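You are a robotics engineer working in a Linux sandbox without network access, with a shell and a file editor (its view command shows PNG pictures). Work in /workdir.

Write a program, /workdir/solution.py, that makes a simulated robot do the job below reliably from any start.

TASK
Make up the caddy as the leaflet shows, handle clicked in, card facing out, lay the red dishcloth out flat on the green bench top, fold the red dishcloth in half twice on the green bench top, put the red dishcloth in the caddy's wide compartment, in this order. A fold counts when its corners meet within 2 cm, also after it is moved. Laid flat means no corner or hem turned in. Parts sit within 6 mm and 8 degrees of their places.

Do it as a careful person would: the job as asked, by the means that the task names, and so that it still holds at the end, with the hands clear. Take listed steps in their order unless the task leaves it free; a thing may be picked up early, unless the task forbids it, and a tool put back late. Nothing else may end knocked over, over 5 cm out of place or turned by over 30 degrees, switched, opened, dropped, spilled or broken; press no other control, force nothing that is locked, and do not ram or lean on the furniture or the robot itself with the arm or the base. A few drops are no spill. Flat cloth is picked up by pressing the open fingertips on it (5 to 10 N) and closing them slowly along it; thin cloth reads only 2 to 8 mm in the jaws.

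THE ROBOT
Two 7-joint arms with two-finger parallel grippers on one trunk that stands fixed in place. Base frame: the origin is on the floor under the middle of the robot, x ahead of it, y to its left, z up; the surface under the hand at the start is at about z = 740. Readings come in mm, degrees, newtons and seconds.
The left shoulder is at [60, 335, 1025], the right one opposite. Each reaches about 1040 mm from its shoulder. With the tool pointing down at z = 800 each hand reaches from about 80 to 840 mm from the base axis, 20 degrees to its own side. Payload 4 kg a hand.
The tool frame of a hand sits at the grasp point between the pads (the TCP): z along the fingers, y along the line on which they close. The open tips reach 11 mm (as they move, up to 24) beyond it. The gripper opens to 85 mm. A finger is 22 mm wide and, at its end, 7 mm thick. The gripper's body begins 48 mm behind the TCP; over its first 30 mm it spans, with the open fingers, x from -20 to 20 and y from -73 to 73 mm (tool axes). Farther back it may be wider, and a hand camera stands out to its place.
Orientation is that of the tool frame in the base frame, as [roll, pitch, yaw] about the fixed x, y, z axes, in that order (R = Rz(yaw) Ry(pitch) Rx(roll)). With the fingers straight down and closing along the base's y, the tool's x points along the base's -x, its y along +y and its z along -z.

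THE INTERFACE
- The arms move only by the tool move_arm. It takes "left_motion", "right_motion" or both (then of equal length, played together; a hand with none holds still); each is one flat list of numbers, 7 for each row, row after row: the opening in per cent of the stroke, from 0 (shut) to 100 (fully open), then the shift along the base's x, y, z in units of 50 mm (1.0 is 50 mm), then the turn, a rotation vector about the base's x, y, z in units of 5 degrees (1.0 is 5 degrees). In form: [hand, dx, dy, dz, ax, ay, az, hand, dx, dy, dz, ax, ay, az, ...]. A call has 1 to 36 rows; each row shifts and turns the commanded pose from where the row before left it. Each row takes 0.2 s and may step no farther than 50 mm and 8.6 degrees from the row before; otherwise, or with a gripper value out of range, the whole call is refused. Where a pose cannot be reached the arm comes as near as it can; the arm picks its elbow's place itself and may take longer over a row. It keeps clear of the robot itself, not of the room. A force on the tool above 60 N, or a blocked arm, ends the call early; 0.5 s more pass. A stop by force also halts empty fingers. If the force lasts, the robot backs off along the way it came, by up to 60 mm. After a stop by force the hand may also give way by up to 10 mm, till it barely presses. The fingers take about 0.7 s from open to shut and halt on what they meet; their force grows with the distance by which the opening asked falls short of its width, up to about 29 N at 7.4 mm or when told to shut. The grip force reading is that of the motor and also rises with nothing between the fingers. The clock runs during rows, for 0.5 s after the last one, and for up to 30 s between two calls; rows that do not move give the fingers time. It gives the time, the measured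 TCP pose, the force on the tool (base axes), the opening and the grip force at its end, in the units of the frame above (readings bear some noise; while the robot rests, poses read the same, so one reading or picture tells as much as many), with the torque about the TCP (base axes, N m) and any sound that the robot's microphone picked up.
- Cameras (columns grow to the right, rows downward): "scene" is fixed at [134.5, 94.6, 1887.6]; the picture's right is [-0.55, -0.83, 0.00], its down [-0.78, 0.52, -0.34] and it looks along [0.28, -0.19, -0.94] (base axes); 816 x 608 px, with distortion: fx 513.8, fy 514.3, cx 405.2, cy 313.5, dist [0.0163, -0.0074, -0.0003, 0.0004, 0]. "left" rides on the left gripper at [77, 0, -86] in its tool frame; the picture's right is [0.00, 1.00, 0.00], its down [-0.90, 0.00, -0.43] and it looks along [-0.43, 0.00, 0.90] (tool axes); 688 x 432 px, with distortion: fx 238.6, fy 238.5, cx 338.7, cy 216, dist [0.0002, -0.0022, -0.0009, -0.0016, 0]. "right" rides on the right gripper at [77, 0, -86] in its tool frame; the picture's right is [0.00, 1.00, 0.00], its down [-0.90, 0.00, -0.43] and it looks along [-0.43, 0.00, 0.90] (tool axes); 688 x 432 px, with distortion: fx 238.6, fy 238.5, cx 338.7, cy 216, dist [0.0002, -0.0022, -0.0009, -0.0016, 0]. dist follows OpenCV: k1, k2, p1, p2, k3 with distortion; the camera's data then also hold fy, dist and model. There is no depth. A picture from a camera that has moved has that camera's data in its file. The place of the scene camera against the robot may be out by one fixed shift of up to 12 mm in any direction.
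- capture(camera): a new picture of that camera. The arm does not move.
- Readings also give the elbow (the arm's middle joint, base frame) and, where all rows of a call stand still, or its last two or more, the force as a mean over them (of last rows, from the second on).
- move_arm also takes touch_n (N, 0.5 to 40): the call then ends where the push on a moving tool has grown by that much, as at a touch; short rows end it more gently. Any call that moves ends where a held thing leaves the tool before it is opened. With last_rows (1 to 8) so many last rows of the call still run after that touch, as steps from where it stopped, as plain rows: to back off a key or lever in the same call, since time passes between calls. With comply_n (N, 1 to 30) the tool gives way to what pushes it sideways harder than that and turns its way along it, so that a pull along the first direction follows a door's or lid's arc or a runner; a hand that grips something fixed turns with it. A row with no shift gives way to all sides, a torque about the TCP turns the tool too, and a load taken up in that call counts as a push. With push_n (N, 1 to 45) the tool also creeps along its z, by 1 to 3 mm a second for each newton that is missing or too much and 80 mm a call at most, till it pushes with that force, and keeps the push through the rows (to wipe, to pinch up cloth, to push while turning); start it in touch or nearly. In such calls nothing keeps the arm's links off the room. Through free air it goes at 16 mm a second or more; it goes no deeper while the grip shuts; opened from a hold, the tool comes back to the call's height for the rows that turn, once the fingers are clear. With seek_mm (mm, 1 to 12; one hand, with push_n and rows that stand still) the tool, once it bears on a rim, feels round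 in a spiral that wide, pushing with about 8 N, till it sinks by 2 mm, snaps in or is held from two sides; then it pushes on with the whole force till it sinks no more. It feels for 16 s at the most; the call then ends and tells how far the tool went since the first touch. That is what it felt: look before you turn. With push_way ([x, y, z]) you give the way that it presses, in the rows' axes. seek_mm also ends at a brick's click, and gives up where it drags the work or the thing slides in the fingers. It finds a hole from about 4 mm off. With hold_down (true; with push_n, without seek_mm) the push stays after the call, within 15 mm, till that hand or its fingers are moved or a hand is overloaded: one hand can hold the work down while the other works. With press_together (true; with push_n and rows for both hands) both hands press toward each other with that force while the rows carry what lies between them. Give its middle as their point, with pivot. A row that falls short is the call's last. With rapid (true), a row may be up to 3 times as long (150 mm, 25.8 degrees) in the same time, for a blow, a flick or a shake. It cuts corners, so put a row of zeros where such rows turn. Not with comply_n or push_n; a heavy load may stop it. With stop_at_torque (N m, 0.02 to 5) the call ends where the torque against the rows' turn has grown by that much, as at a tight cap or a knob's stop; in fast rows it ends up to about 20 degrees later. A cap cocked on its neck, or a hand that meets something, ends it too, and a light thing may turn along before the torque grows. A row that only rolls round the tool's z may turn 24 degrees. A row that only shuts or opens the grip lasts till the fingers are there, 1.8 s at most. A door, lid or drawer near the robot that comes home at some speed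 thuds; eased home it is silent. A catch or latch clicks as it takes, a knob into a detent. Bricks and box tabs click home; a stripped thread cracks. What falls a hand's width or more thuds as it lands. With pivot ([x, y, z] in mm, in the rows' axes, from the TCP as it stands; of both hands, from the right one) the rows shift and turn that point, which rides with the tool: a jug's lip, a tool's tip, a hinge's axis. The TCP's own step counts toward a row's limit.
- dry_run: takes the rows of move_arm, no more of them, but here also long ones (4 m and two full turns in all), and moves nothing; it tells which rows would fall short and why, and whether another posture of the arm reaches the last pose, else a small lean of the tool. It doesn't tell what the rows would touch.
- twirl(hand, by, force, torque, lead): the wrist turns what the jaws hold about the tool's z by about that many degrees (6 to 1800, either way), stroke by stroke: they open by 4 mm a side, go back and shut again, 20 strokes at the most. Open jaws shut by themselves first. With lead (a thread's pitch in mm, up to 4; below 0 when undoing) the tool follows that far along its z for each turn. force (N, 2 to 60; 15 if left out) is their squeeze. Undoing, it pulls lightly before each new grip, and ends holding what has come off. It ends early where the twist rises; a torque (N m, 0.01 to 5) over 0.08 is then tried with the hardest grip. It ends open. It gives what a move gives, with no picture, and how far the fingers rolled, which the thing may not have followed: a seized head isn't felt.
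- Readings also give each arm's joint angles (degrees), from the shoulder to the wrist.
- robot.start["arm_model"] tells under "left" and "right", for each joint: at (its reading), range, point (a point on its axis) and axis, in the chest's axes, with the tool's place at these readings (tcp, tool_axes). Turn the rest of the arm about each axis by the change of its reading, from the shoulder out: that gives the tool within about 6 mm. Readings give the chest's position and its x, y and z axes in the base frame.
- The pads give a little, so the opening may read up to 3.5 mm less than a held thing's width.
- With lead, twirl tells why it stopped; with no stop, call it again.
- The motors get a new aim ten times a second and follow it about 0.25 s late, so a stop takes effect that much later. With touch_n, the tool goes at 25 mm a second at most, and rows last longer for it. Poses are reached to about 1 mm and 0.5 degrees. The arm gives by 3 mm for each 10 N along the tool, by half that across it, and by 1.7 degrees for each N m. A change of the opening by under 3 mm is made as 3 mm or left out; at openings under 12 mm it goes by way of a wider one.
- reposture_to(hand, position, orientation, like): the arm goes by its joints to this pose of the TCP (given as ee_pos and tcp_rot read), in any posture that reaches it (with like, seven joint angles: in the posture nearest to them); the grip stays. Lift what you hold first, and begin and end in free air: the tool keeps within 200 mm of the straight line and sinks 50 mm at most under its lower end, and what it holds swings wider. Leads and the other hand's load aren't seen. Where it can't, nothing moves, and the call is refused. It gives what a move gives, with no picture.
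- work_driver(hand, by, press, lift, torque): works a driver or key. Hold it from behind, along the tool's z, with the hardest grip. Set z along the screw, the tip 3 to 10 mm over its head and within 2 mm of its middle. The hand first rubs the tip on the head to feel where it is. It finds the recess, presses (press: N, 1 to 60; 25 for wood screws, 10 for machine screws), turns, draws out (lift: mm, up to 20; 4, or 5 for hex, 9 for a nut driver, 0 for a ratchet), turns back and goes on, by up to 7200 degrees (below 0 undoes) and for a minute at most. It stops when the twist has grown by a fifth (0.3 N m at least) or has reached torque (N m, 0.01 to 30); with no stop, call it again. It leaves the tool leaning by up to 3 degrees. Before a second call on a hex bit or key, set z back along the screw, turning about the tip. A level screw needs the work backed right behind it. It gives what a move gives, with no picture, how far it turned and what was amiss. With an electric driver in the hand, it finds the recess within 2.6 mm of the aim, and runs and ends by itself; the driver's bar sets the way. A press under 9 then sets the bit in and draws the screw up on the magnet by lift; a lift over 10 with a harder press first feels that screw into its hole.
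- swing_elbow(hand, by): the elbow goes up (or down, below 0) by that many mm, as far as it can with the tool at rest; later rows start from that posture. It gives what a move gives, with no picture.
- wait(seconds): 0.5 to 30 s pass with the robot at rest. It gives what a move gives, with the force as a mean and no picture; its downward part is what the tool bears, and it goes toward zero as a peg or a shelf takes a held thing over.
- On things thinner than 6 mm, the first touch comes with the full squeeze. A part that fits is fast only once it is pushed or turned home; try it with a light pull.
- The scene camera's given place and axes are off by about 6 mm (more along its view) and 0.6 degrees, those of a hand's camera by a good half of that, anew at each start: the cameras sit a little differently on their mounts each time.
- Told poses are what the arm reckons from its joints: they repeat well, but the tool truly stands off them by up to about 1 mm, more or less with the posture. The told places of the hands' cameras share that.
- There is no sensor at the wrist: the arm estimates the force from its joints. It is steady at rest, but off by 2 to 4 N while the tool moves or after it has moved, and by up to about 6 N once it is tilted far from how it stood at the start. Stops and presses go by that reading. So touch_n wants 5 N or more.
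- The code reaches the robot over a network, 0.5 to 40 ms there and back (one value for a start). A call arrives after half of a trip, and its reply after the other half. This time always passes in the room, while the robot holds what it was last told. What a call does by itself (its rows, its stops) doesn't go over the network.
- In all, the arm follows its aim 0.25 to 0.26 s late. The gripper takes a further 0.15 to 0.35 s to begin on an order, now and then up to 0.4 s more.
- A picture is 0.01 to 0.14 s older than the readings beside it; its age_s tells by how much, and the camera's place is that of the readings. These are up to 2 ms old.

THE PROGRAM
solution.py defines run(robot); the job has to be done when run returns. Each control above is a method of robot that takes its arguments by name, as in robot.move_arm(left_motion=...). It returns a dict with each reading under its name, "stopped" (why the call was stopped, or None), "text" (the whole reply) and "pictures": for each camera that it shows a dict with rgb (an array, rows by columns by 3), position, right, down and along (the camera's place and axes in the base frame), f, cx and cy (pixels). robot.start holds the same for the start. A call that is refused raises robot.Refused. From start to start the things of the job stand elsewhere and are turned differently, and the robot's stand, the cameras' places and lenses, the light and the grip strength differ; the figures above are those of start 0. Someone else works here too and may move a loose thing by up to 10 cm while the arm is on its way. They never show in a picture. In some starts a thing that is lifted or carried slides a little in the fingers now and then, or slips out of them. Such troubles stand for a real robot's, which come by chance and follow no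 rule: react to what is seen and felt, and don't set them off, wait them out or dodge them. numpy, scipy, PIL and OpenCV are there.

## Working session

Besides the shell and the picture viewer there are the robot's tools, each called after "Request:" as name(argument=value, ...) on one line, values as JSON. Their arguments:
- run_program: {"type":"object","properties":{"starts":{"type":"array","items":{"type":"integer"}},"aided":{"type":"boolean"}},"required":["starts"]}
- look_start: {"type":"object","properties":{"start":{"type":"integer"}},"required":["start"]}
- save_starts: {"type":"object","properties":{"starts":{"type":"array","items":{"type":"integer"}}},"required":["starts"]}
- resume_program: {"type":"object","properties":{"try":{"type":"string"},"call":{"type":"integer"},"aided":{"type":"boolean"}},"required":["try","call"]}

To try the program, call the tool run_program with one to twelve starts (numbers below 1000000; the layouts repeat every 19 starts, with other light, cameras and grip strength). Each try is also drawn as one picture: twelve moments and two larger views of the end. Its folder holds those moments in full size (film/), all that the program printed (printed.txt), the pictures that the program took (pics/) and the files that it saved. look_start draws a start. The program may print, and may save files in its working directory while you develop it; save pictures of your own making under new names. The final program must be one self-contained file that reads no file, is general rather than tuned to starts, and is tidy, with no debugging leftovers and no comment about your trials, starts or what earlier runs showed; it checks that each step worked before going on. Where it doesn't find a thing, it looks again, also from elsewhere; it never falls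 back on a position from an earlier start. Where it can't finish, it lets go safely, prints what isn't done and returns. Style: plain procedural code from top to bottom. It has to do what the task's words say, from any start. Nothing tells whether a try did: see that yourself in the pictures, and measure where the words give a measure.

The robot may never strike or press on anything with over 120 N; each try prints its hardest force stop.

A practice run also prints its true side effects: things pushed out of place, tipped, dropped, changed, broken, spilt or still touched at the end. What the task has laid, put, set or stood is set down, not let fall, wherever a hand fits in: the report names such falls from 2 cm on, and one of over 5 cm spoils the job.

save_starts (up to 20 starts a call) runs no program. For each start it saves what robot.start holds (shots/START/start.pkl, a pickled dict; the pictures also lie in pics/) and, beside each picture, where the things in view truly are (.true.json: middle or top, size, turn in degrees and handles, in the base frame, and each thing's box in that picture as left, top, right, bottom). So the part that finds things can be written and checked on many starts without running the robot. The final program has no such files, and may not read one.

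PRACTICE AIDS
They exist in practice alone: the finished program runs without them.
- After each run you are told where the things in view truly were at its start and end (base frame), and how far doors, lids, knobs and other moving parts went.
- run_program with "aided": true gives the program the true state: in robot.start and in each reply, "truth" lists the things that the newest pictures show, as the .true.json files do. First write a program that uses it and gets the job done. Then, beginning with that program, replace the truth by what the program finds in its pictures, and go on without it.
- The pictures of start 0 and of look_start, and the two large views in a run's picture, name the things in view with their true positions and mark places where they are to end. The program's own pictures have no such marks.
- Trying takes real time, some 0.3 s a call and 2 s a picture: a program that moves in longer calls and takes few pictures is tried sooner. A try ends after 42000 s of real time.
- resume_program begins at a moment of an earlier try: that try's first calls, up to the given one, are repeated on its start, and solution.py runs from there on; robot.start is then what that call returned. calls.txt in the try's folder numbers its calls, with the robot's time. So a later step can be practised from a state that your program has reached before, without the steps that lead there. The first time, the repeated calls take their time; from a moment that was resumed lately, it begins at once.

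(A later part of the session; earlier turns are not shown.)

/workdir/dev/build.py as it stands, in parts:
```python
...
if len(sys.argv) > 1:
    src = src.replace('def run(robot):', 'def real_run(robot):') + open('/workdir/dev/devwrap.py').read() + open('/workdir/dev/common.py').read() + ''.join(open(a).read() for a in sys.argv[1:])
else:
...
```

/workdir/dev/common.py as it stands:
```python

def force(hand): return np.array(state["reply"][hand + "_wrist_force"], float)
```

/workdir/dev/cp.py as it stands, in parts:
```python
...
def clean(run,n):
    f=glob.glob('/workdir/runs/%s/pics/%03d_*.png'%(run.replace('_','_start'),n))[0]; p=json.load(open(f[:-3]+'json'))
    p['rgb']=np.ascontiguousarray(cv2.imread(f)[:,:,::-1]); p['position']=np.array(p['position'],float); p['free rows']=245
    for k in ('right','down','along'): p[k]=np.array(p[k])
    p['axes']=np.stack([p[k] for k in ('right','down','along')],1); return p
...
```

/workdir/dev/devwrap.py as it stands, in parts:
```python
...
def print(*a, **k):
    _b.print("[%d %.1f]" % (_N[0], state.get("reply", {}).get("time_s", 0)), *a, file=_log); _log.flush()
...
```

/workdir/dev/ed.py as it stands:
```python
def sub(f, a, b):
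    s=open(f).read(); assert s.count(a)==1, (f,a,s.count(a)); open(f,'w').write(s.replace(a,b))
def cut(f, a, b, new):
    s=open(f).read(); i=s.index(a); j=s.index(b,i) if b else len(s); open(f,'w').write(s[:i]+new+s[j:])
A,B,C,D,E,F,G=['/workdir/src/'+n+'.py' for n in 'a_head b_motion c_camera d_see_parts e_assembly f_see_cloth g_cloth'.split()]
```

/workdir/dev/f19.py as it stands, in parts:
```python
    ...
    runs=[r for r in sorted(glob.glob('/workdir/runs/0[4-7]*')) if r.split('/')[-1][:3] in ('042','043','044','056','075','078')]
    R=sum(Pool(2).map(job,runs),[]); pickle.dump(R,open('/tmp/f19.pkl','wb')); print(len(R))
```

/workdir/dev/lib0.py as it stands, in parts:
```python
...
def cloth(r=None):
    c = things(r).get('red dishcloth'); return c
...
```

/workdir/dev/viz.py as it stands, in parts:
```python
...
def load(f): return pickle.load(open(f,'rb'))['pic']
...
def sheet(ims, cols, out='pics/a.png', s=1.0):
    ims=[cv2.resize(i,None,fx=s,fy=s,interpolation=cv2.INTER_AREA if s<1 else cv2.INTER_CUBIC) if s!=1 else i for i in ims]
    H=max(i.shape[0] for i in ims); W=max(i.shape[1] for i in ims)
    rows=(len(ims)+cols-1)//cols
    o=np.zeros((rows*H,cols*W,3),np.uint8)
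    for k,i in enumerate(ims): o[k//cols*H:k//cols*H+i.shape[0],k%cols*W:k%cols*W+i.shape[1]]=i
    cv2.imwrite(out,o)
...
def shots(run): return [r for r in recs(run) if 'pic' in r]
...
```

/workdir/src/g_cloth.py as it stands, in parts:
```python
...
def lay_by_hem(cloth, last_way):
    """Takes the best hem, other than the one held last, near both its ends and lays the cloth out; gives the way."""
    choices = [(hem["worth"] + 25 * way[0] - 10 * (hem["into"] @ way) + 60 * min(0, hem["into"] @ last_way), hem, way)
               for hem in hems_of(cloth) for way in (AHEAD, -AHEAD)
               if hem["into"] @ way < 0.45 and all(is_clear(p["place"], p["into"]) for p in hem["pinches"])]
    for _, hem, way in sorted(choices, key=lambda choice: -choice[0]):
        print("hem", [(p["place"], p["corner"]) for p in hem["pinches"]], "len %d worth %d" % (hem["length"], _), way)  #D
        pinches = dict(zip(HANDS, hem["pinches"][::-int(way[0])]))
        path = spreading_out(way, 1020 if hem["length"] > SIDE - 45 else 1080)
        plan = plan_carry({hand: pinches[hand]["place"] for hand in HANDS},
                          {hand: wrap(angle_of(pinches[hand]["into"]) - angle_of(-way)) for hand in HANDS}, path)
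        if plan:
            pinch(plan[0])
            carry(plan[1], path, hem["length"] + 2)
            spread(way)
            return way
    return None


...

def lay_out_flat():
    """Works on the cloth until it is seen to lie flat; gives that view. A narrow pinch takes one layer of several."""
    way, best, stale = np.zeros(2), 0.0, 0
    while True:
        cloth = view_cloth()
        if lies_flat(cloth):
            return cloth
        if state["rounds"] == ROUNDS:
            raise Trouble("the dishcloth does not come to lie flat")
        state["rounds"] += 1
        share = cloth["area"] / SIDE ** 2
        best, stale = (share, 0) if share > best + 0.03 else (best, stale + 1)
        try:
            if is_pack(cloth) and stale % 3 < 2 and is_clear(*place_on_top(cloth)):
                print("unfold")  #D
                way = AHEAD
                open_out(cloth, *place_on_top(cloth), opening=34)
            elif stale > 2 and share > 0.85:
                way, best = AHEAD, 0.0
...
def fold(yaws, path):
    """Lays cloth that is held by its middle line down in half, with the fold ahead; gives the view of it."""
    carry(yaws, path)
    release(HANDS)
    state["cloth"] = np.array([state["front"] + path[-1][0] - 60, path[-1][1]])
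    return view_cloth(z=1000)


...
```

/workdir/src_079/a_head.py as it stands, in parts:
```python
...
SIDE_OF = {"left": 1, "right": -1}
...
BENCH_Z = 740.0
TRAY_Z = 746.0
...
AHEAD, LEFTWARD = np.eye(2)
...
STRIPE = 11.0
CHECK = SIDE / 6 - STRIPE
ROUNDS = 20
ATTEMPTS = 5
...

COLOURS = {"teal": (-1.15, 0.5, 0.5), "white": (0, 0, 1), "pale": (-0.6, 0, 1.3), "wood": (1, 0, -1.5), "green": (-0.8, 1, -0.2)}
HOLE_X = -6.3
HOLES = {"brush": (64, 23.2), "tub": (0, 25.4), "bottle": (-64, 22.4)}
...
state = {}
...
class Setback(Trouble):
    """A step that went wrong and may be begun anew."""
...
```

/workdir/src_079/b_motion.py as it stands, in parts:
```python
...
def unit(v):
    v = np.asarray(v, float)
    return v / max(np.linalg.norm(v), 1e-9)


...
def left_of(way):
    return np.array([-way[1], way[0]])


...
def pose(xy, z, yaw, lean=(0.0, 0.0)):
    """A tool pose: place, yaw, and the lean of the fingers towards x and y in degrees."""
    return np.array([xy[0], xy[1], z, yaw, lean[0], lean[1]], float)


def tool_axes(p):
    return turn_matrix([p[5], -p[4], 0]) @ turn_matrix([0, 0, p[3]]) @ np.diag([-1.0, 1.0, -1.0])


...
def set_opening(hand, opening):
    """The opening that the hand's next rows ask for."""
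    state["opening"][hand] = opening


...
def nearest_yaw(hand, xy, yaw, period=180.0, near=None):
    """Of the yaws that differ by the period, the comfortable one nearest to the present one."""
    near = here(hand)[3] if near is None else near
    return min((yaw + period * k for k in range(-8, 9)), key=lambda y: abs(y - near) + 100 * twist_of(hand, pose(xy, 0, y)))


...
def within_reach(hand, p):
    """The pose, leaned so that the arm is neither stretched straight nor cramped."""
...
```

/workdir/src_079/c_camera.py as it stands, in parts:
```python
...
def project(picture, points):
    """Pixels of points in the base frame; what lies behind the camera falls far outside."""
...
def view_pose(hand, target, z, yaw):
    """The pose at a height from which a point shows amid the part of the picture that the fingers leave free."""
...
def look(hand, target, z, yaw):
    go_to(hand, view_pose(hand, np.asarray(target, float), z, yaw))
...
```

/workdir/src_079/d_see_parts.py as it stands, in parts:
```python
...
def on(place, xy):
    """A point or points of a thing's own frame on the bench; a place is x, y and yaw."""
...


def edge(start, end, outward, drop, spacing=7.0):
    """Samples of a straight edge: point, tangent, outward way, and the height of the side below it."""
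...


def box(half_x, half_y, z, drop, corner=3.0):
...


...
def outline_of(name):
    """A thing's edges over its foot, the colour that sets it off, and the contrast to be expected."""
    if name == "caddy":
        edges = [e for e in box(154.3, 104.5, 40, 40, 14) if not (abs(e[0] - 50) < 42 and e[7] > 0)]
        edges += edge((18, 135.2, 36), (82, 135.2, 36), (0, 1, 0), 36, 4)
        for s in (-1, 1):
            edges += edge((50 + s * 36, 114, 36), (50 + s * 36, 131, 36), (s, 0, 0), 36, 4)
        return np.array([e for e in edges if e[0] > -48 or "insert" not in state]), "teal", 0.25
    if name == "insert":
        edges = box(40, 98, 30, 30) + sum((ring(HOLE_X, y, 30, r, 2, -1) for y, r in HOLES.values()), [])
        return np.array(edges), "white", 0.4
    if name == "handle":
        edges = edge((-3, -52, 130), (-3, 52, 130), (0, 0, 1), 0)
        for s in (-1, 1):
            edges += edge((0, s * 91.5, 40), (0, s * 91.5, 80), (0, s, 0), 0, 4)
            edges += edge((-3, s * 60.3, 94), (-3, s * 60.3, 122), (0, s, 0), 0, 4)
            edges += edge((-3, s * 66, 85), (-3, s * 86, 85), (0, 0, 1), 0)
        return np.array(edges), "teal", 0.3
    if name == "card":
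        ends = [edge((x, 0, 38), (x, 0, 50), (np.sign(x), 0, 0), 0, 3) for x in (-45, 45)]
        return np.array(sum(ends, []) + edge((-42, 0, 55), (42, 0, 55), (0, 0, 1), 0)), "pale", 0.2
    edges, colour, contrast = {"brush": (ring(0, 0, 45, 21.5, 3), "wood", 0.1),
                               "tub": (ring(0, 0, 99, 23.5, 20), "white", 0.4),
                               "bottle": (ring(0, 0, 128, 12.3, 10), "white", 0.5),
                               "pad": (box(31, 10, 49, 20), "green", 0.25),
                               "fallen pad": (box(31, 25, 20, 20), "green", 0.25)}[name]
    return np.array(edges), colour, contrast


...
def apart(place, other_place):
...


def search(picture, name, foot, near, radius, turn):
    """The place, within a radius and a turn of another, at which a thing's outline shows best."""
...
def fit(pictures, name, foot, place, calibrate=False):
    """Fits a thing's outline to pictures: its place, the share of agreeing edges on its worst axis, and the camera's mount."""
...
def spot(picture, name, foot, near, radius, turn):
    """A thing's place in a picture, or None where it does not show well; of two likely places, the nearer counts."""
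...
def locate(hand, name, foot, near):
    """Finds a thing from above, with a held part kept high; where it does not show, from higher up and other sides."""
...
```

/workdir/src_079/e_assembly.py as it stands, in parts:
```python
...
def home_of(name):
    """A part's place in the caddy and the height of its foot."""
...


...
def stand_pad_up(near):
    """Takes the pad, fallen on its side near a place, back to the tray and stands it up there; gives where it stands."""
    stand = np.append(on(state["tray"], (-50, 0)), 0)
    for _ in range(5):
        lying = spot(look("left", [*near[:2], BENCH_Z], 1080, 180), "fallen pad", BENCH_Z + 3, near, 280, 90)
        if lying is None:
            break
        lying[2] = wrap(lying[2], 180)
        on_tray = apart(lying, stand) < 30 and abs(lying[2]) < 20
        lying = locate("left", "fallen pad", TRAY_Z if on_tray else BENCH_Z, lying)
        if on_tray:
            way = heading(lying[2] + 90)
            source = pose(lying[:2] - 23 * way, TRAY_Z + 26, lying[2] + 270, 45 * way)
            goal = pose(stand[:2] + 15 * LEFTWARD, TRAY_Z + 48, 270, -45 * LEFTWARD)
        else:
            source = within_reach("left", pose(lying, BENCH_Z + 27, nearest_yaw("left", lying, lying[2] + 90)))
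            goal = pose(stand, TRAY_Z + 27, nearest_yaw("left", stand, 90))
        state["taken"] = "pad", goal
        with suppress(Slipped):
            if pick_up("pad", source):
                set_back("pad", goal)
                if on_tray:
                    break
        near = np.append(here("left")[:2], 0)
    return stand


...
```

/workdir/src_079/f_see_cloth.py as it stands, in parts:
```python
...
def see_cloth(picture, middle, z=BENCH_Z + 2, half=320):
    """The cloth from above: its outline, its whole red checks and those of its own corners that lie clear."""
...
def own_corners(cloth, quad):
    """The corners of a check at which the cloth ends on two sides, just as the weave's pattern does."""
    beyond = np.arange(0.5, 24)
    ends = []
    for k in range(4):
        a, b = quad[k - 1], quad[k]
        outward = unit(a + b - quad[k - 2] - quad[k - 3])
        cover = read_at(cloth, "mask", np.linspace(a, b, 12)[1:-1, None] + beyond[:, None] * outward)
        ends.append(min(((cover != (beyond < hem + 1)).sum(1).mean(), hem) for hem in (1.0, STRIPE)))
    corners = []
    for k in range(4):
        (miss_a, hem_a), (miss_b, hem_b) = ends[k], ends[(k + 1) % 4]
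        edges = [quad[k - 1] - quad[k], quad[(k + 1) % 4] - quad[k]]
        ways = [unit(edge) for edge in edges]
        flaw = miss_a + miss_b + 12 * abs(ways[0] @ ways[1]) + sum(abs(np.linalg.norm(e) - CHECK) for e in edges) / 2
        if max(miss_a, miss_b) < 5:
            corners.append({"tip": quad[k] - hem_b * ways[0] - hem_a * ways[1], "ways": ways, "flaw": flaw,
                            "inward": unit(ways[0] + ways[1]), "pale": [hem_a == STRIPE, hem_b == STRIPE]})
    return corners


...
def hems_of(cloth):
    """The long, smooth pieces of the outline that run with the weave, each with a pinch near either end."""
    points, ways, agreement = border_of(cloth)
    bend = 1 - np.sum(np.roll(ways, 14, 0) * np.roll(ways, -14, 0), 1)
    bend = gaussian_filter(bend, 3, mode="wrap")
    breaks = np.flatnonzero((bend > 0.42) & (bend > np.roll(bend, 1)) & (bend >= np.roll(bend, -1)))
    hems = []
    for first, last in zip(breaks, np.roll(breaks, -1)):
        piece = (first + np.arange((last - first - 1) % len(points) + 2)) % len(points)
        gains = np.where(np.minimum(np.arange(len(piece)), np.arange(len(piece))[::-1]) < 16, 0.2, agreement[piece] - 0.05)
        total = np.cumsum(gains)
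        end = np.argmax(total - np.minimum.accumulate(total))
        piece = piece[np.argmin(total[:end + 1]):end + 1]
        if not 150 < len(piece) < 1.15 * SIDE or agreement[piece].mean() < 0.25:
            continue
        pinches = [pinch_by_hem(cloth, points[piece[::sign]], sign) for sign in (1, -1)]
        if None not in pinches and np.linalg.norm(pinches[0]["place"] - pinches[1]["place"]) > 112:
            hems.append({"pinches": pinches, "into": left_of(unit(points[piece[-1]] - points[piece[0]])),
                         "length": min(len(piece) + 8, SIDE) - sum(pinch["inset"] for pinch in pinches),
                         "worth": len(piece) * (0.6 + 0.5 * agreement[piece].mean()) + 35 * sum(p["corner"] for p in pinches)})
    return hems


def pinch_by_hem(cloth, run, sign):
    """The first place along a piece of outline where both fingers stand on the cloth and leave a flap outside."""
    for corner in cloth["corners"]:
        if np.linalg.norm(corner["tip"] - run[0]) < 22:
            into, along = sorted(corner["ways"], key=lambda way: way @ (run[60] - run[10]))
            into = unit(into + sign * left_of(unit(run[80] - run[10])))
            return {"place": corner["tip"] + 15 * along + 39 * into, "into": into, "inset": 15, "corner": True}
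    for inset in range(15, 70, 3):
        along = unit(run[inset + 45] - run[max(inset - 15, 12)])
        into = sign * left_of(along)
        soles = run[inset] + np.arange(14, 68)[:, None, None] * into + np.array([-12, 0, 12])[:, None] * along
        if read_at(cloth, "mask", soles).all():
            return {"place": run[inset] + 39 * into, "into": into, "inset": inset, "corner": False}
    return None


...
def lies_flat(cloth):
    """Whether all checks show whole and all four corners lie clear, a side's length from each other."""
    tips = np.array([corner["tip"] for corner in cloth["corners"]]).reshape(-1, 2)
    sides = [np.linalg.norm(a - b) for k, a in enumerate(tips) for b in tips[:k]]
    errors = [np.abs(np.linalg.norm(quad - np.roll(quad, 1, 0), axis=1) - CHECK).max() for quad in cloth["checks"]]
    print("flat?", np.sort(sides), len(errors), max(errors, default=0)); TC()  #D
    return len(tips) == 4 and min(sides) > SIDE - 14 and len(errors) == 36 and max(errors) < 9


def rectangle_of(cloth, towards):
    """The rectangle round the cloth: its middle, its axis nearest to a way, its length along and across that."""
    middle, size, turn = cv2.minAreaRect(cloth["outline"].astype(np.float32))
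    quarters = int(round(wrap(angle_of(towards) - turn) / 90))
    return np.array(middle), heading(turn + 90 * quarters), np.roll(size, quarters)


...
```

View /workdir/pics/a.png

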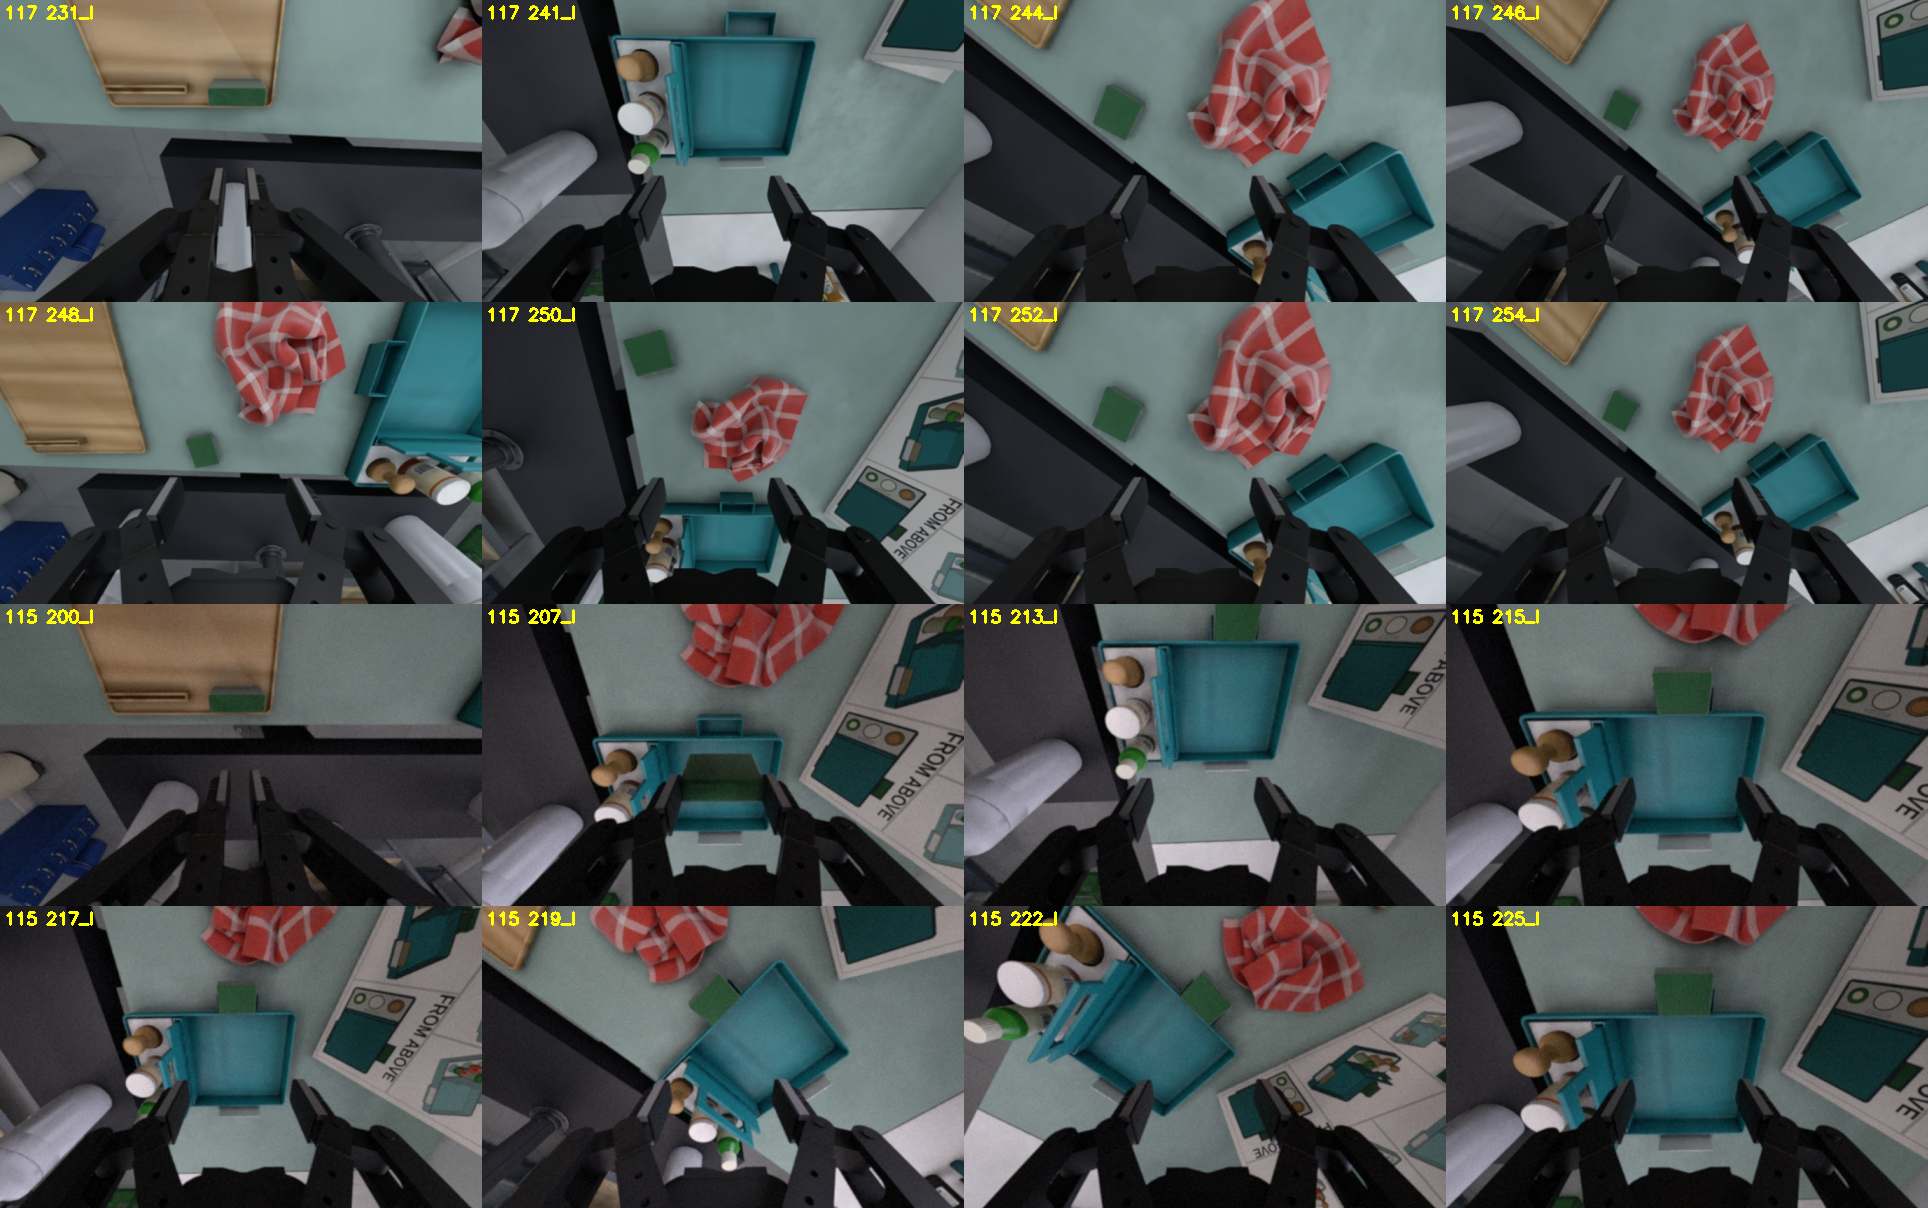

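```bash
cd /workdir; cat > /tmp/t.py <<'EOF'
from dev.cp import *
np.set_printoptions(precision=1,suppress=True)
g=L.spot.__globals__; g['ERR']=lambda *a:''
for run,n,near,feet in (('079_117',256,(330,100,-60),(743,)),('079_115',227,(430,-100,0),(743,760,776))):
    p=clean(run,n); p['calibrated']=True; print(p['position'],aim(p))
    near=np.array([*aim(p),near[2]])
    for foot in feet:
        print(L.spot(p,'fallen pad',foot,near,280,90))
    print(L.fit([p],'fallen pad',743,np.array([270,173,14.])))
EOF
python - < /tmp/t.py; cat > /tmp/u.py <<'EOF'
import pickle,numpy as np,cv2,dev.viz as V
R=pickle.load(open('/tmp/f19.pkl','rb')); rows=[]
for run,n,oc,c,im in R:
    for k in c['corners']:
        i=np.linalg.norm(oc[:,:2]-k['tip'],axis=1).argmin()
        if np.linalg.norm(oc[i,:2]-k['tip'])>70: continue
        d=c['outline']-k['tip']; near=d[np.linalg.norm(d,axis=1)<40]
        short=(near@k['inward']).min()
        q=(c['middle']-k['tip']+180).astype(int); pad=cv2.copyMakeBorder(im,60,60,60,60,0)
        rows.append((short,(oc[i,:2]-k['tip'])@k['inward'],oc[i,2]-740,k['flaw'],sum(k['pale']),run,n,pad[q[0]+60-35:q[0]+60+35,q[1]+60-35:q[1]+60+35]))
rows.sort(key=lambda r:-r[0])
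s=np.array([r[0] for r in rows]); print(len(s),np.percentile(s,[5,25,50,75,90,95]))
for pl in (0,1,2): print(pl,np.percentile([r[0] for r in rows if r[4]==pl],[5,25,50,75,90,95]))
T=[]
for r in rows[:72]:
    t=cv2.resize(r[7],(140,140),interpolation=cv2.INTER_CUBIC); cv2.putText(t,'%.1f t%.0f z%.0f f%.0f'%r[:4],(1,11),0,0.42,(0,255,255),1); cv2.putText(t,'%s'%r[5],(1,136),0,0.4,(0,255,255),1); T.append(t)
V.sheet(T,12)
print('missed',[(r[5],round(r[0],1),round(r[1]),r[2]) for r in rows[72:] if r[1]>9])
EOF
python - < /tmp/u.py
```

```text
[ 436.2  112.1 1166.9] [377.7 111.9]
spot fallen pad [372.7 105.1 -60.1] 0.33 
None
(array([275.9, 172.7,  15. ]), np.float64(0.8333333333333334), array([], dtype=float64))
[ 428.6  -62.8 1076.8] [ 427.5 -109.3]
spot fallen pad [ 428.5 -101.2   -1.9] 0.12 
None
spot fallen pad [ 428.1 -100.3   -1.2] 0.00 
None
spot fallen pad [703.4 -19.6  12.8] 0.44 
None
(array([270., 173.,  14.]), np.float64(0.0), array([], dtype=float64))
501 [-2.45389959 -0.54159234  1.03857703  5.05788474  7.19152593  8.18653369]
0 [-3.33424241 -1.92245873 -1.05743421 -0.46863645  0.17540649  0.52956966]
1 [-1.68066181  0.07329543  0.98917119  2.32823722  3.79734936  5.30906999]
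2 [4.69235898 5.60280539 6.41516615 7.58730963 8.36878319 8.78527405]
missed [('042_41', np.float64(5.9), 14, np.float64(18.0)), ('056_77', np.float64(5.9), 10, np.float64(7.0)), ('044_64', np.float64(5.8), 13, np.float64(16.0)), ('044_64', np.float64(5.3), 19, np.float64(19.0)), ('044_64', np.float64(4.5), 18, np.float64(19.0)), ('042_38', np.float64(4.3), 9, np.float64(1.0)), ('043_52', np.float64(3.4), 10, np.float64(6.0)), ('044_64', np.float64(3.2), 12, np.float64(16.0)), ('078_93', np.float64(3.0), 15, np.float64(21.0)), ('056_77', np.float64(2.3), 14, np.float64(11.0)), ('044_58', np.float64(2.0), 10, np.float64(1.0)), ('056_77', np.float64(1.5), 15, np.float64(12.0)), ('075_79', np.float64(1.5), 15, np.float64(15.0)), ('044_64', np.float64(0.9), 15, np.float64(24.0)), ('044_56', np.float64(0.5), 9, np.float64(1.0)), ('056_77', np.float64(-0.2), 10, np.float64(9.0)), ('056_77', np.float64(-1.0), 10, np.float64(9.0))]
```

View /workdir/pics/a.png

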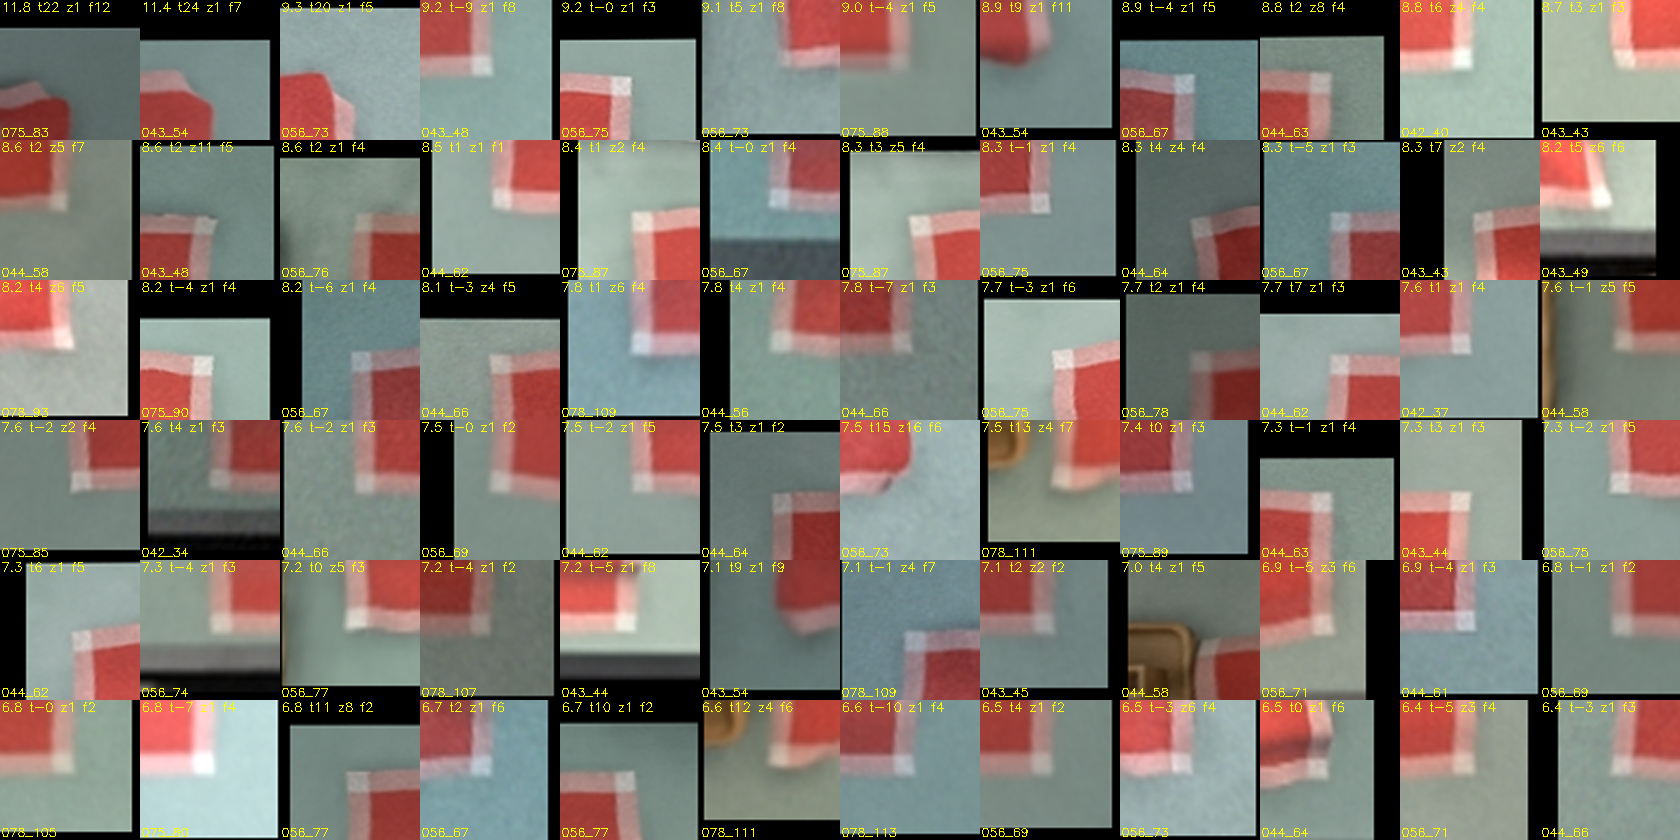

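```bash
cd /workdir; cat > /tmp/t.py <<'EOF'
from dev.cp import *
import pickle
np.set_printoptions(precision=1,suppress=True,linewidth=200)
def short(c,k):
    d=c['outline']-k['tip']; return (d[np.linalg.norm(d,axis=1)<40]@k['inward']).min()
S={116:579,118:529,119:610,120:693,122:442,123:275,124:458,125:497,126:276}
for s,n in S.items():
    p=clean('079_%d'%s,n); c=L.see_cloth(p,aim(p))
    print(s,['%s%s p%d %.1f f%.0f'%('NF'[int((k['tip']-c['middle'])[0]>0)],'RL'[int((k['tip']-c['middle'])[1]>0)],sum(k['pale']),short(c,k),k['flaw']) for k in c['corners']])
R=pickle.load(open('/tmp/f19.pkl','rb')); rows=[]
for run,n,oc,c,im in R:
    for k in c['corners']:
        i=np.linalg.norm(oc[:,:2]-k['tip'],axis=1).argmin()
        q=(c['middle']-k['tip']+180).astype(int); pad=cv2.copyMakeBorder(im,60,60,60,60,0)
        rows.append((short(c,k)-(-1,1,6.5)[sum(k['pale'])],(oc[i,:2]-k['tip'])@k['inward'],oc[i,2]-740,k['flaw'],run,pad[q[0]+25:q[0]+95,q[1]+25:q[1]+95]))
rows.sort(key=lambda r:-r[0]); T=[]
for r in rows[:24]:
    t=cv2.resize(r[5],(140,140),interpolation=cv2.INTER_CUBIC); cv2.putText(t,'%.1f t%.0f z%.0f f%.0f'%r[:4],(1,11),0,0.42,(0,255,255),1); cv2.putText(t,r[4],(1,136),0,0.4,(0,255,255),1); T.append(t)
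V.sheet(T,12)
g=L.spot.__globals__; g['ERR']=lambda *a:''
for col in ((-0.8,1,-0.2),(-0.5,1,-0.5),(-0.3,1,-0.7),(-0.15,1,-0.85)):
  g['COLOURS']['green']=col; print(col)
  for run,n,feet in (('079_117',256,(743,)),('079_117',248,(743,)),('079_115',229,(743,776)),('079_115',217,(743,776))):
    p=clean(run,n); p['calibrated']=True
    for foot in feet:
        q=L.search(p,'fallen pad',foot,np.array([*aim(p),0]),280,90); f=L.fit([p],'fallen pad',foot,q); print('  ',run,n,foot,q,f[0],'%.2f'%f[1])
EOF
python - < /tmp/t.py
```

```text
116 ['FL p2 5.0 f4', 'FR p1 -1.7 f7', 'NL p1 1.3 f7', 'NR p0 -2.7 f11']
118 ['NR p1 5.0 f4', 'FR p2 6.8 f5', 'NL p0 -1.5 f8']
119 ['NL p2 6.3 f3', 'FL p1 1.0 f5', 'NR p1 0.6 f7', 'FR p0 -0.0 f9']
120 ['FR p1 -0.7 f5', 'NR p2 4.1 f6', 'FL p0 -1.2 f7', 'NL p1 -1.7 f11']
122 ['FL p2 4.9 f6', 'FR p1 0.2 f6', 'NR p0 -1.4 f8', 'NL p1 -2.3 f9']
123 ['FL p0 -0.4 f2', 'NR p2 7.8 f3', 'FR p1 1.5 f3', 'NL p1 2.3 f10']
124 ['FR p2 5.6 f4', 'FL p1 0.6 f6', 'NR p1 0.7 f9', 'NL p0 -1.9 f11']
125 ['FL p2 7.7 f4', 'NL p1 4.0 f6', 'FR p1 8.5 f10', 'NR p0 -3.6 f13']
126 ['NR p2 6.0 f3', 'FR p1 -0.4 f3', 'NL p1 1.8 f6', 'FL p0 -2.7 f8']
(-0.8, 1, -0.2)
   079_117 256 743 [466.2  35.4  75.8] [465.2  36.1  67.8] 0.67
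   079_117 248 743 [272.8 173.9  14.2] [275.7 172.8  14.3] 0.83
   079_115 229 743 [423.1 -97.1   4.7] [422.6 -97.2   1.4] 0.50
   079_115 229 776 [ 429.1 -100.1    0. ] [ 430.6 -100.2    0.5] 0.44
   079_115 217 743 [ 428.8 -101.4    0. ] [ 428.4 -101.4    0.9] 0.00
   079_115 217 776 [704.8 -18.9  14.2] [704.  -19.7  11.9] 0.56
(-0.5, 1, -0.5)
   079_117 256 743 [272.7 174.9  14.2] [275.7 172.8  14.9] 0.83
   079_117 248 743 [272.8 173.9  14.2] [275.6 172.8  14.2] 0.83
   079_115 229 743 [424.6 -95.6   0. ] [421.8 -95.9   0.9] 0.94
   079_115 229 776 [ 429.1 -100.1    0. ] [428.  -97.3   1.9] 0.17
   079_115 217 743 [428.8 -99.9   0. ] [428.  -94.4   0.1] 0.19
   079_115 217 776 [428.8 -98.4   0. ] [428.3 -98.4   0.3] 0.00
(-0.3, 1, -0.7)
   079_117 256 743 [274.2 174.9  14.2] [275.6 172.9  14.8] 0.83
   079_117 248 743 [272.8 173.9  14.2] [275.5 172.9  14.1] 0.83
   079_115 229 743 [424.6 -95.6   0. ] [422.4 -96.1   0.9] 0.67
   079_115 229 776 [429.1 -98.6   4.7] [427.  -96.5  -0.9] 0.17
   079_115 217 743 [428.8 -98.4  -4.7] [427.6 -95.2   1.1] 0.38
   079_115 217 776 [428.8 -98.4   0. ] [428.3 -98.4   0.2] 0.00
(-0.15, 1, -0.85)
   079_117 256 743 [274.2 174.9  14.2] [275.6 172.9  14.7] 0.83
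   079_117 248 743 [272.8 173.9  14.2] [275.4 172.9  14.1] 0.83
   079_115 229 743 [424.6 -95.6   0. ] [422.6 -96.2   1. ] 0.83
   079_115 229 776 [429.1 -97.1   4.7] [427.  -96.6  -0.5] 0.17
   079_115 217 743 [428.8 -98.4   0. ] [427.9 -95.2   0.6] 0.31
   079_115 217 776 [428.8 -90.9   0. ] [428.3 -92.   -0.4] 0.44
```

View /workdir/pics/a.png

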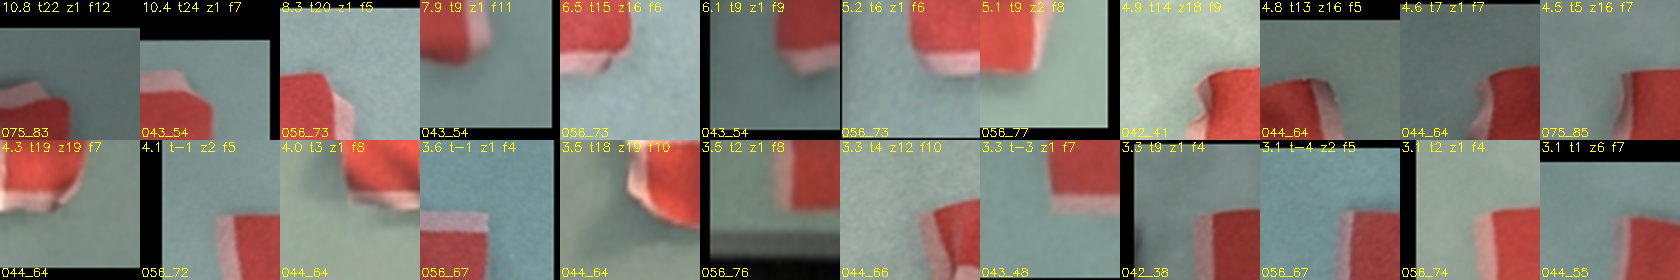

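```bash
cd /workdir; grep -n '"pale"\]\|\["pale\|\["corner"\]' src/*.py dev/common.py dev/devwrap.py; cat > /tmp/e.py <<'EOF'
import sys; sys.path.insert(0,'/workdir/dev')
from ed import *
sub(F,'''    """The corners of a check at which the cloth ends on two sides, just as the weave's pattern does."""
''','''    """The corners of a check at which the cloth ends on two sides, just as the weave's pattern does.

    A corner is blunt if its very tip is missing; where two pale hems cross, the tip never shows against the bench.
    """
''')
cut(F,'''            corners.append({"tip": quad[k] - hem_b''','    return corners','''            tip, inward = quad[k] - hem_b * ways[0] - hem_a * ways[1], unit(ways[0] + ways[1])
            offsets = cloth["outline"] - tip
            missing = (offsets[np.linalg.norm(offsets, axis=1) < 40] @ inward).min(initial=40)
            corners.append({"tip": tip, "ways": ways, "flaw": flaw, "inward": inward, "curled": False,
                            "blunt": missing > (4, 6, 11.5)[(hem_a, hem_b).count(STRIPE)]})
''')
sub(F,'''+ 35 * sum(p["corner"] for p in pinches)})''','''+ sum(p["merit"] for p in pinches)})''')
sub(F,'''    """The first place along a piece of outline where both fingers stand on the cloth and leave a flap outside."""
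''','''    """The first place along a piece of outline where both fingers stand on the cloth and leave a flap outside.

    A curled corner is best held, which smooths it; a blunt one is best left to trail over the bench's edge.
    """
''')
sub(F,'''"into": into, "inset": 15, "corner": True}''','''"into": into, "inset": 15,
                    "merit": 0 if corner["blunt"] else 95 if corner["curled"] else 35}''')
sub(F,'''"inset": inset, "corner": False}''','''"inset": inset, "merit": 0}''')
sub(G,'p["corner"]','p["merit"]')
sub(F,'''    tips = np.array([corner["tip"] for corner in cloth["corners"]]).reshape(-1, 2)
''','''    tips = [corner["tip"] for corner in cloth["corners"] if not corner["blunt"]]
''')
sub(F,'''def rectangle_of(cloth''','''def overhang(cloth, tip, along, outward):
    """How far the outline reaches outward at a corner, beyond the hem that leads along from there."""
    depth, reach = ((cloth["outline"] - tip) @ way for way in (along, outward))
    at_tip, at_hem = (reach[(reach > -50) & part] for part in (depth < 22, np.abs(depth - 105) < 45))
    if not len(at_tip) or not len(at_hem):
        raise Setback("the dishcloth does not lie as expected")
    return at_tip.max() - at_hem.mean()


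def rectangle_of(cloth''')
sub(G,'''def lay_out_flat():''','''def mark_curls(cloth):
    """Marks the near corners that stand up, and tells whether there are any; they would end outermost in the fold.

    Seen from the opposite side, such a corner reaches out farther than seen from its own.
    """
    way, views = rectangle_of(cloth, AHEAD)[1], {}
    with suppress(Setback):
        for hand, side in SIDE_OF.items():
            set_opening(hand, 85)
            picture = look(hand, [*(cloth["middle"] + [-40, 230 * side]), BENCH_Z], 1000, 180)
            views[side] = see_cloth(picture, cloth["middle"]) or cloth
        for corner in cloth["corners"]:
            side = 1 if corner["inward"] @ left_of(way) < 0 else -1
            if corner["inward"] @ way > 0:
                own, opposite = (overhang(views[s], corner["tip"], way, side * left_of(way)) for s in (side, -side))
                print("curl", side, "%.1f %.1f" % (own, opposite))  #D
                corner["curled"] = opposite - own > 6
    return any(corner["curled"] for corner in cloth["corners"])


def lay_out_flat():''')
sub(G,'''    way, best, stale = np.zeros(2), 0.0, 0
''','''    way, best, stale, curls = np.zeros(2), 0.0, 0, 0
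''')
sub(G,'''        if lies_flat(cloth):
            return cloth
''','''        if lies_flat(cloth):
            if curls == 3 or state["rounds"] == ROUNDS or not mark_curls(cloth):
                return cloth
            print("Laying the dishcloth out once more, as a corner stands up.")
            best, curls = 0.0, curls + 1
''')
sub(A,'ROUNDS = 20','ROUNDS = 22')
sub(A,'''COLOURS = {"teal": (-1.15, 0.5, 0.5), "white": (0, 0, 1), "pale": (-0.6, 0, 1.3), "wood": (1, 0, -1.5), "green": (-0.8, 1, -0.2)}''',
'''COLOURS = {"teal": (-1.15, 0.5, 0.5), "white": (0, 0, 1), "pale": (-0.6, 0, 1.3), "wood": (1, 0, -1.5),
           "green": (-0.8, 1, -0.2), "pure green": (-0.5, 1, -0.5)}''')
sub(D,'''(box(31, 25, 20, 20), "green", 0.25)''','''(box(31, 25, 20, 20), "pure green", 0.25)''')
sub(E,'''        lying = locate("left", "fallen pad", TRAY_Z if on_tray else BENCH_Z, lying)
''','''        on_pocket = apart(lying, home_of("pad")[0]) < 30
        if not on_pocket:
            lying = locate("left", "fallen pad", TRAY_Z if on_tray else BENCH_Z, lying)
''')
sub(E,'''            source = within_reach("left", pose(lying, BENCH_Z + 27, nearest_yaw("left", lying, lying[2] + 90)))
''','''            z = BENCH_Z + (57 if on_pocket else 27)
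            source = within_reach("left", pose(lying, z, nearest_yaw("left", lying, lying[2] + 90)))
''')
EOF
python /tmp/e.py; cat > /tmp/t.py <<'EOF'
from dev.cp import *
np.set_printoptions(precision=1,suppress=True,linewidth=200)
g=L.spot.__globals__; g['ERR']=lambda *a:''; g['TC']=lambda:0
pr=print; g['print']=lambda *a:0
S={116:579,118:529,119:610,120:693,122:442,123:275,124:458,125:497,126:276}
for s,n in S.items():
    p=clean('079_%d'%s,n); c=L.see_cloth(p,aim(p)); print(s,L.lies_flat(c),[bool(k['blunt']) for k in c['corners']],[round(h['worth']) for h in L.hems_of(c)])
# fallen pads of the dev runs, old and new colour
for run in glob.glob('/workdir/runs/05[45]_*')+['/workdir/runs/078_start93']:
    for r in V.shots(run):
        t=V.tr(r,'green scouring pad')
        if not t or t['centre'][2]>760: continue
        p=V.pic(r); p['calibrated']=True; tp=np.array(t['centre'],float)
        if np.linalg.norm(aim(p)-tp[:2])>200: continue
        out=[]
        for col in ((-0.8,1,-0.2),(-0.5,1,-0.5)):
            g['COLOURS']['pure green']=col; foot=tp[2]-10
            f=L.fit([p],'fallen pad',foot,L.search(p,'fallen pad',foot,np.array([*aim(p),0]),280,90)); out.append('%.0f/%.2f'%(np.linalg.norm(f[0][:2]-tp[:2]),f[1]))
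        print(run[-12:],r['n'],tp,'cam z %.0f'%p['position'][2],out)
EOF
python - < /tmp/t.py
```

```text
src/f_see_cloth.py:156:                         "worth": len(piece) * (0.6 + 0.5 * agreement[piece].mean()) + 35 * sum(p["corner"] for p in pinches)})
src/g_cloth.py:283:        print("hem", [(p["place"], p["corner"]) for p in hem["pinches"]], "len %d worth %d" % (hem["length"], _), way)  #D
116 True [False, False, False, False] [342, 343, 352, 359]
118 False [False, False, False] [357, 346]
119 True [False, False, False, False] [358, 336, 330, 350]
120 True [False, False, False, False] [367, 361, 328, 346]
122 True [False, False, False, False] [345, 347, 364, 365]
123 True [False, False, False, False] [368, 360, 346, 349]
124 True [False, False, False, False] [345, 353, 342, 345]
125 False [False, False, True, False] [342, 343]
126 True [False, False, False, False] [359, 355, 346, 349]
/054_start51 3 [255. 180. 750.] cam z 1165 ['6/0.83', '6/0.83']
/054_start51 5 [255. 180. 750.] cam z 987 ['4/1.00', '4/0.83']
/054_start51 17 [412. 399. 756.] cam z 1165 ['5/1.00', '5/1.00']
/054_start51 19 [412. 399. 756.] cam z 986 ['5/1.00', '5/1.00']
/055_start32 3 [456. -81. 750.] cam z 1072 ['383/0.00', '383/0.00']
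/055_start32 19 [456. -81. 750.] cam z 986 ['4/0.00', '4/0.00']
/055_start32 31 [410. 403. 756.] cam z 1165 ['2/1.00', '2/1.00']
/055_start32 33 [410. 403. 756.] cam z 986 ['1/0.00', '1/0.00']
```

```bash
cd /workdir; cat > dev/f20.py <<'EOF'
"""mark_curls on drawn cloths with one raised corner"""
from dev.cp import *
np.set_printoptions(precision=1,suppress=True,linewidth=200)
g=L.spot.__globals__; g['TC']=lambda:0; st=g['state']
base=clean('079_123',275); rng=np.random.default_rng(0)
def mesh(mid,turn,corner,angle,length,dirn):
    t=np.linspace(-145,145,146); X,Y=np.meshgrid(t,t,indexing='ij'); P=np.stack([X,Y,0*X+1.5],-1)
    d=L.unit(np.array(corner)*dirn); s=np.maximum(0,P[...,:2]@d-(np.array(corner)*145@d-length))
    a=np.radians(angle); P[...,:2]-=(s*(1-np.cos(a)))[...,None]*d; P[...,2]+=s*np.sin(a)
    P[...,:2]=L.on(np.array([*mid,turn]),P[...,:2]); P[...,2]+=740
    k=((X+146)%(290/6)<11)*1+((Y+146)%(290/6)<11)
    return P,k
def draw(P,k,pos,axes):
    p=dict(base); p['position']=pos; p['axes']=axes
    im=np.zeros((432*4,688*4,3),np.uint8); im[:]=(118,135,135); uv=np.round((L.project(p,P)+0.375)*4).astype(np.int32)
    for i in range(145):
        for j in range(145): cv2.fillConvexPoly(im,uv[[i,i+1,i+1,i],[j,j,j+1,j+1]],((160,52,55),(170,130,138),(165,160,170))[k[i,j]])
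    p['rgb']=cv2.resize(im,(688,432),interpolation=cv2.INTER_AREA); return p
def look(hand,target,z,yaw):
    st[hand]=L.pose(target,z,180); q=L.view_pose(hand,np.asarray(target,float),z,yaw); R=L.tool_axes(q)
    if verbose: print(hand,q)
    return draw(P,k,q[:3]+R@L.CAMERA_IN_TOOL,R@np.array([[0,1,0],[-.903,0,-.4295],[-.4295,0,.903]]).T)
g['look']=look; st['opening']={}; verbose=True
for mid,turn,corner,angle,length,dirn in (((405,0),2,(-1,1),0,30,(1,1)),((510,50),-4,(-1,1),15,30,(1,1)),((405,0),3,(-1,1),25,30,(1,1)),((405,0),0,(-1,-1),35,25,(1,1)),((405,0),-3,(-1,1),45,25,(1,.4)),((405,0),0,(-1,1),50,25,(.4,1)),((405,0),0,(1,1),30,30,(1,1))):
    P,k=mesh(mid,turn,corner,angle,length,np.array(dirn)); g['print']=lambda *a:0
    c=L.see_cloth(look('left',[*mid,740],1065,180),mid); fl=L.lies_flat(c); g['print']=print
    print('corner',corner,'z %.0f'%(P[...,2].max()-740),'flat',fl,len(c['corners']),'->',L.mark_curls(c),[(round(h['worth']),h['into'].round()) for h in L.hems_of(c)]); verbose=mid[0]==405 and angle==0
EOF
python - < dev/f20.py
```

```text
left [ 389.6    0.  1065.   180.     0.     0. ]
left [ 358.4  230.8 1000.   180.    -4.     0. ]
right [ 363.  -229.2 1000.   180.    -5.     0. ]
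curl 1 1.0 1.6
curl -1 1.2 1.1
corner (-1, 1) z 2 flat True 4 -> False [(363, array([-1., -0.])), (364, array([ 0., -1.])), (350, array([1., 0.])), (349, array([-0.,  1.]))]
left [ 494.6   50.  1065.   180.     0.     0. ]
left [ 445.2  280.9 1000.   180.     0.     0. ]
right [ 445.2 -179.1 1000.   180.     0.     0. ]
curl -1 0.6 0.5
curl 1 -0.1 7.3
corner (-1, 1) z 9 flat True 4 -> True [(364, array([-1.,  0.])), (429, array([-0., -1.])), (410, array([ 1., -0.])), (346, array([0., 1.]))]
curl -1 0.9 0.6
curl 1 -2.7 11.9
corner (-1, 1) z 14 flat True 4 -> True [(364, array([-1., -0.])), (428, array([ 0., -1.])), (411, array([1., 0.])), (348, array([-0.,  1.]))]
curl -1 -1.9 9.8
curl 1 0.7 1.3
corner (-1, -1) z 16 flat True 4 -> True [(362, array([-1., -0.])), (363, array([ 0., -1.])), (410, array([1., 0.])), (412, array([0., 1.]))]
curl -1 0.7 1.1
curl 1 -1.9 16.3
corner (-1, 1) z 19 flat True 4 -> True [(363, array([-1.,  0.])), (427, array([-0., -1.])), (411, array([ 1., -0.])), (348, array([0., 1.]))]
curl -1 0.3 0.1
curl 1 -8.4 12.9
corner (-1, 1) z 21 flat True 4 -> True [(362, array([-1., -0.])), (430, array([ 0., -1.])), (407, array([1., 0.])), (349, array([0., 1.]))]
curl 1 1.4 1.0
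curl -1 0.7 1.1
corner (1, 1) z 16 flat True 4 -> False [(365, array([-1., -0.])), (363, array([ 0., -1.])), (348, array([1., 0.])), (348, array([0., 1.]))]
```

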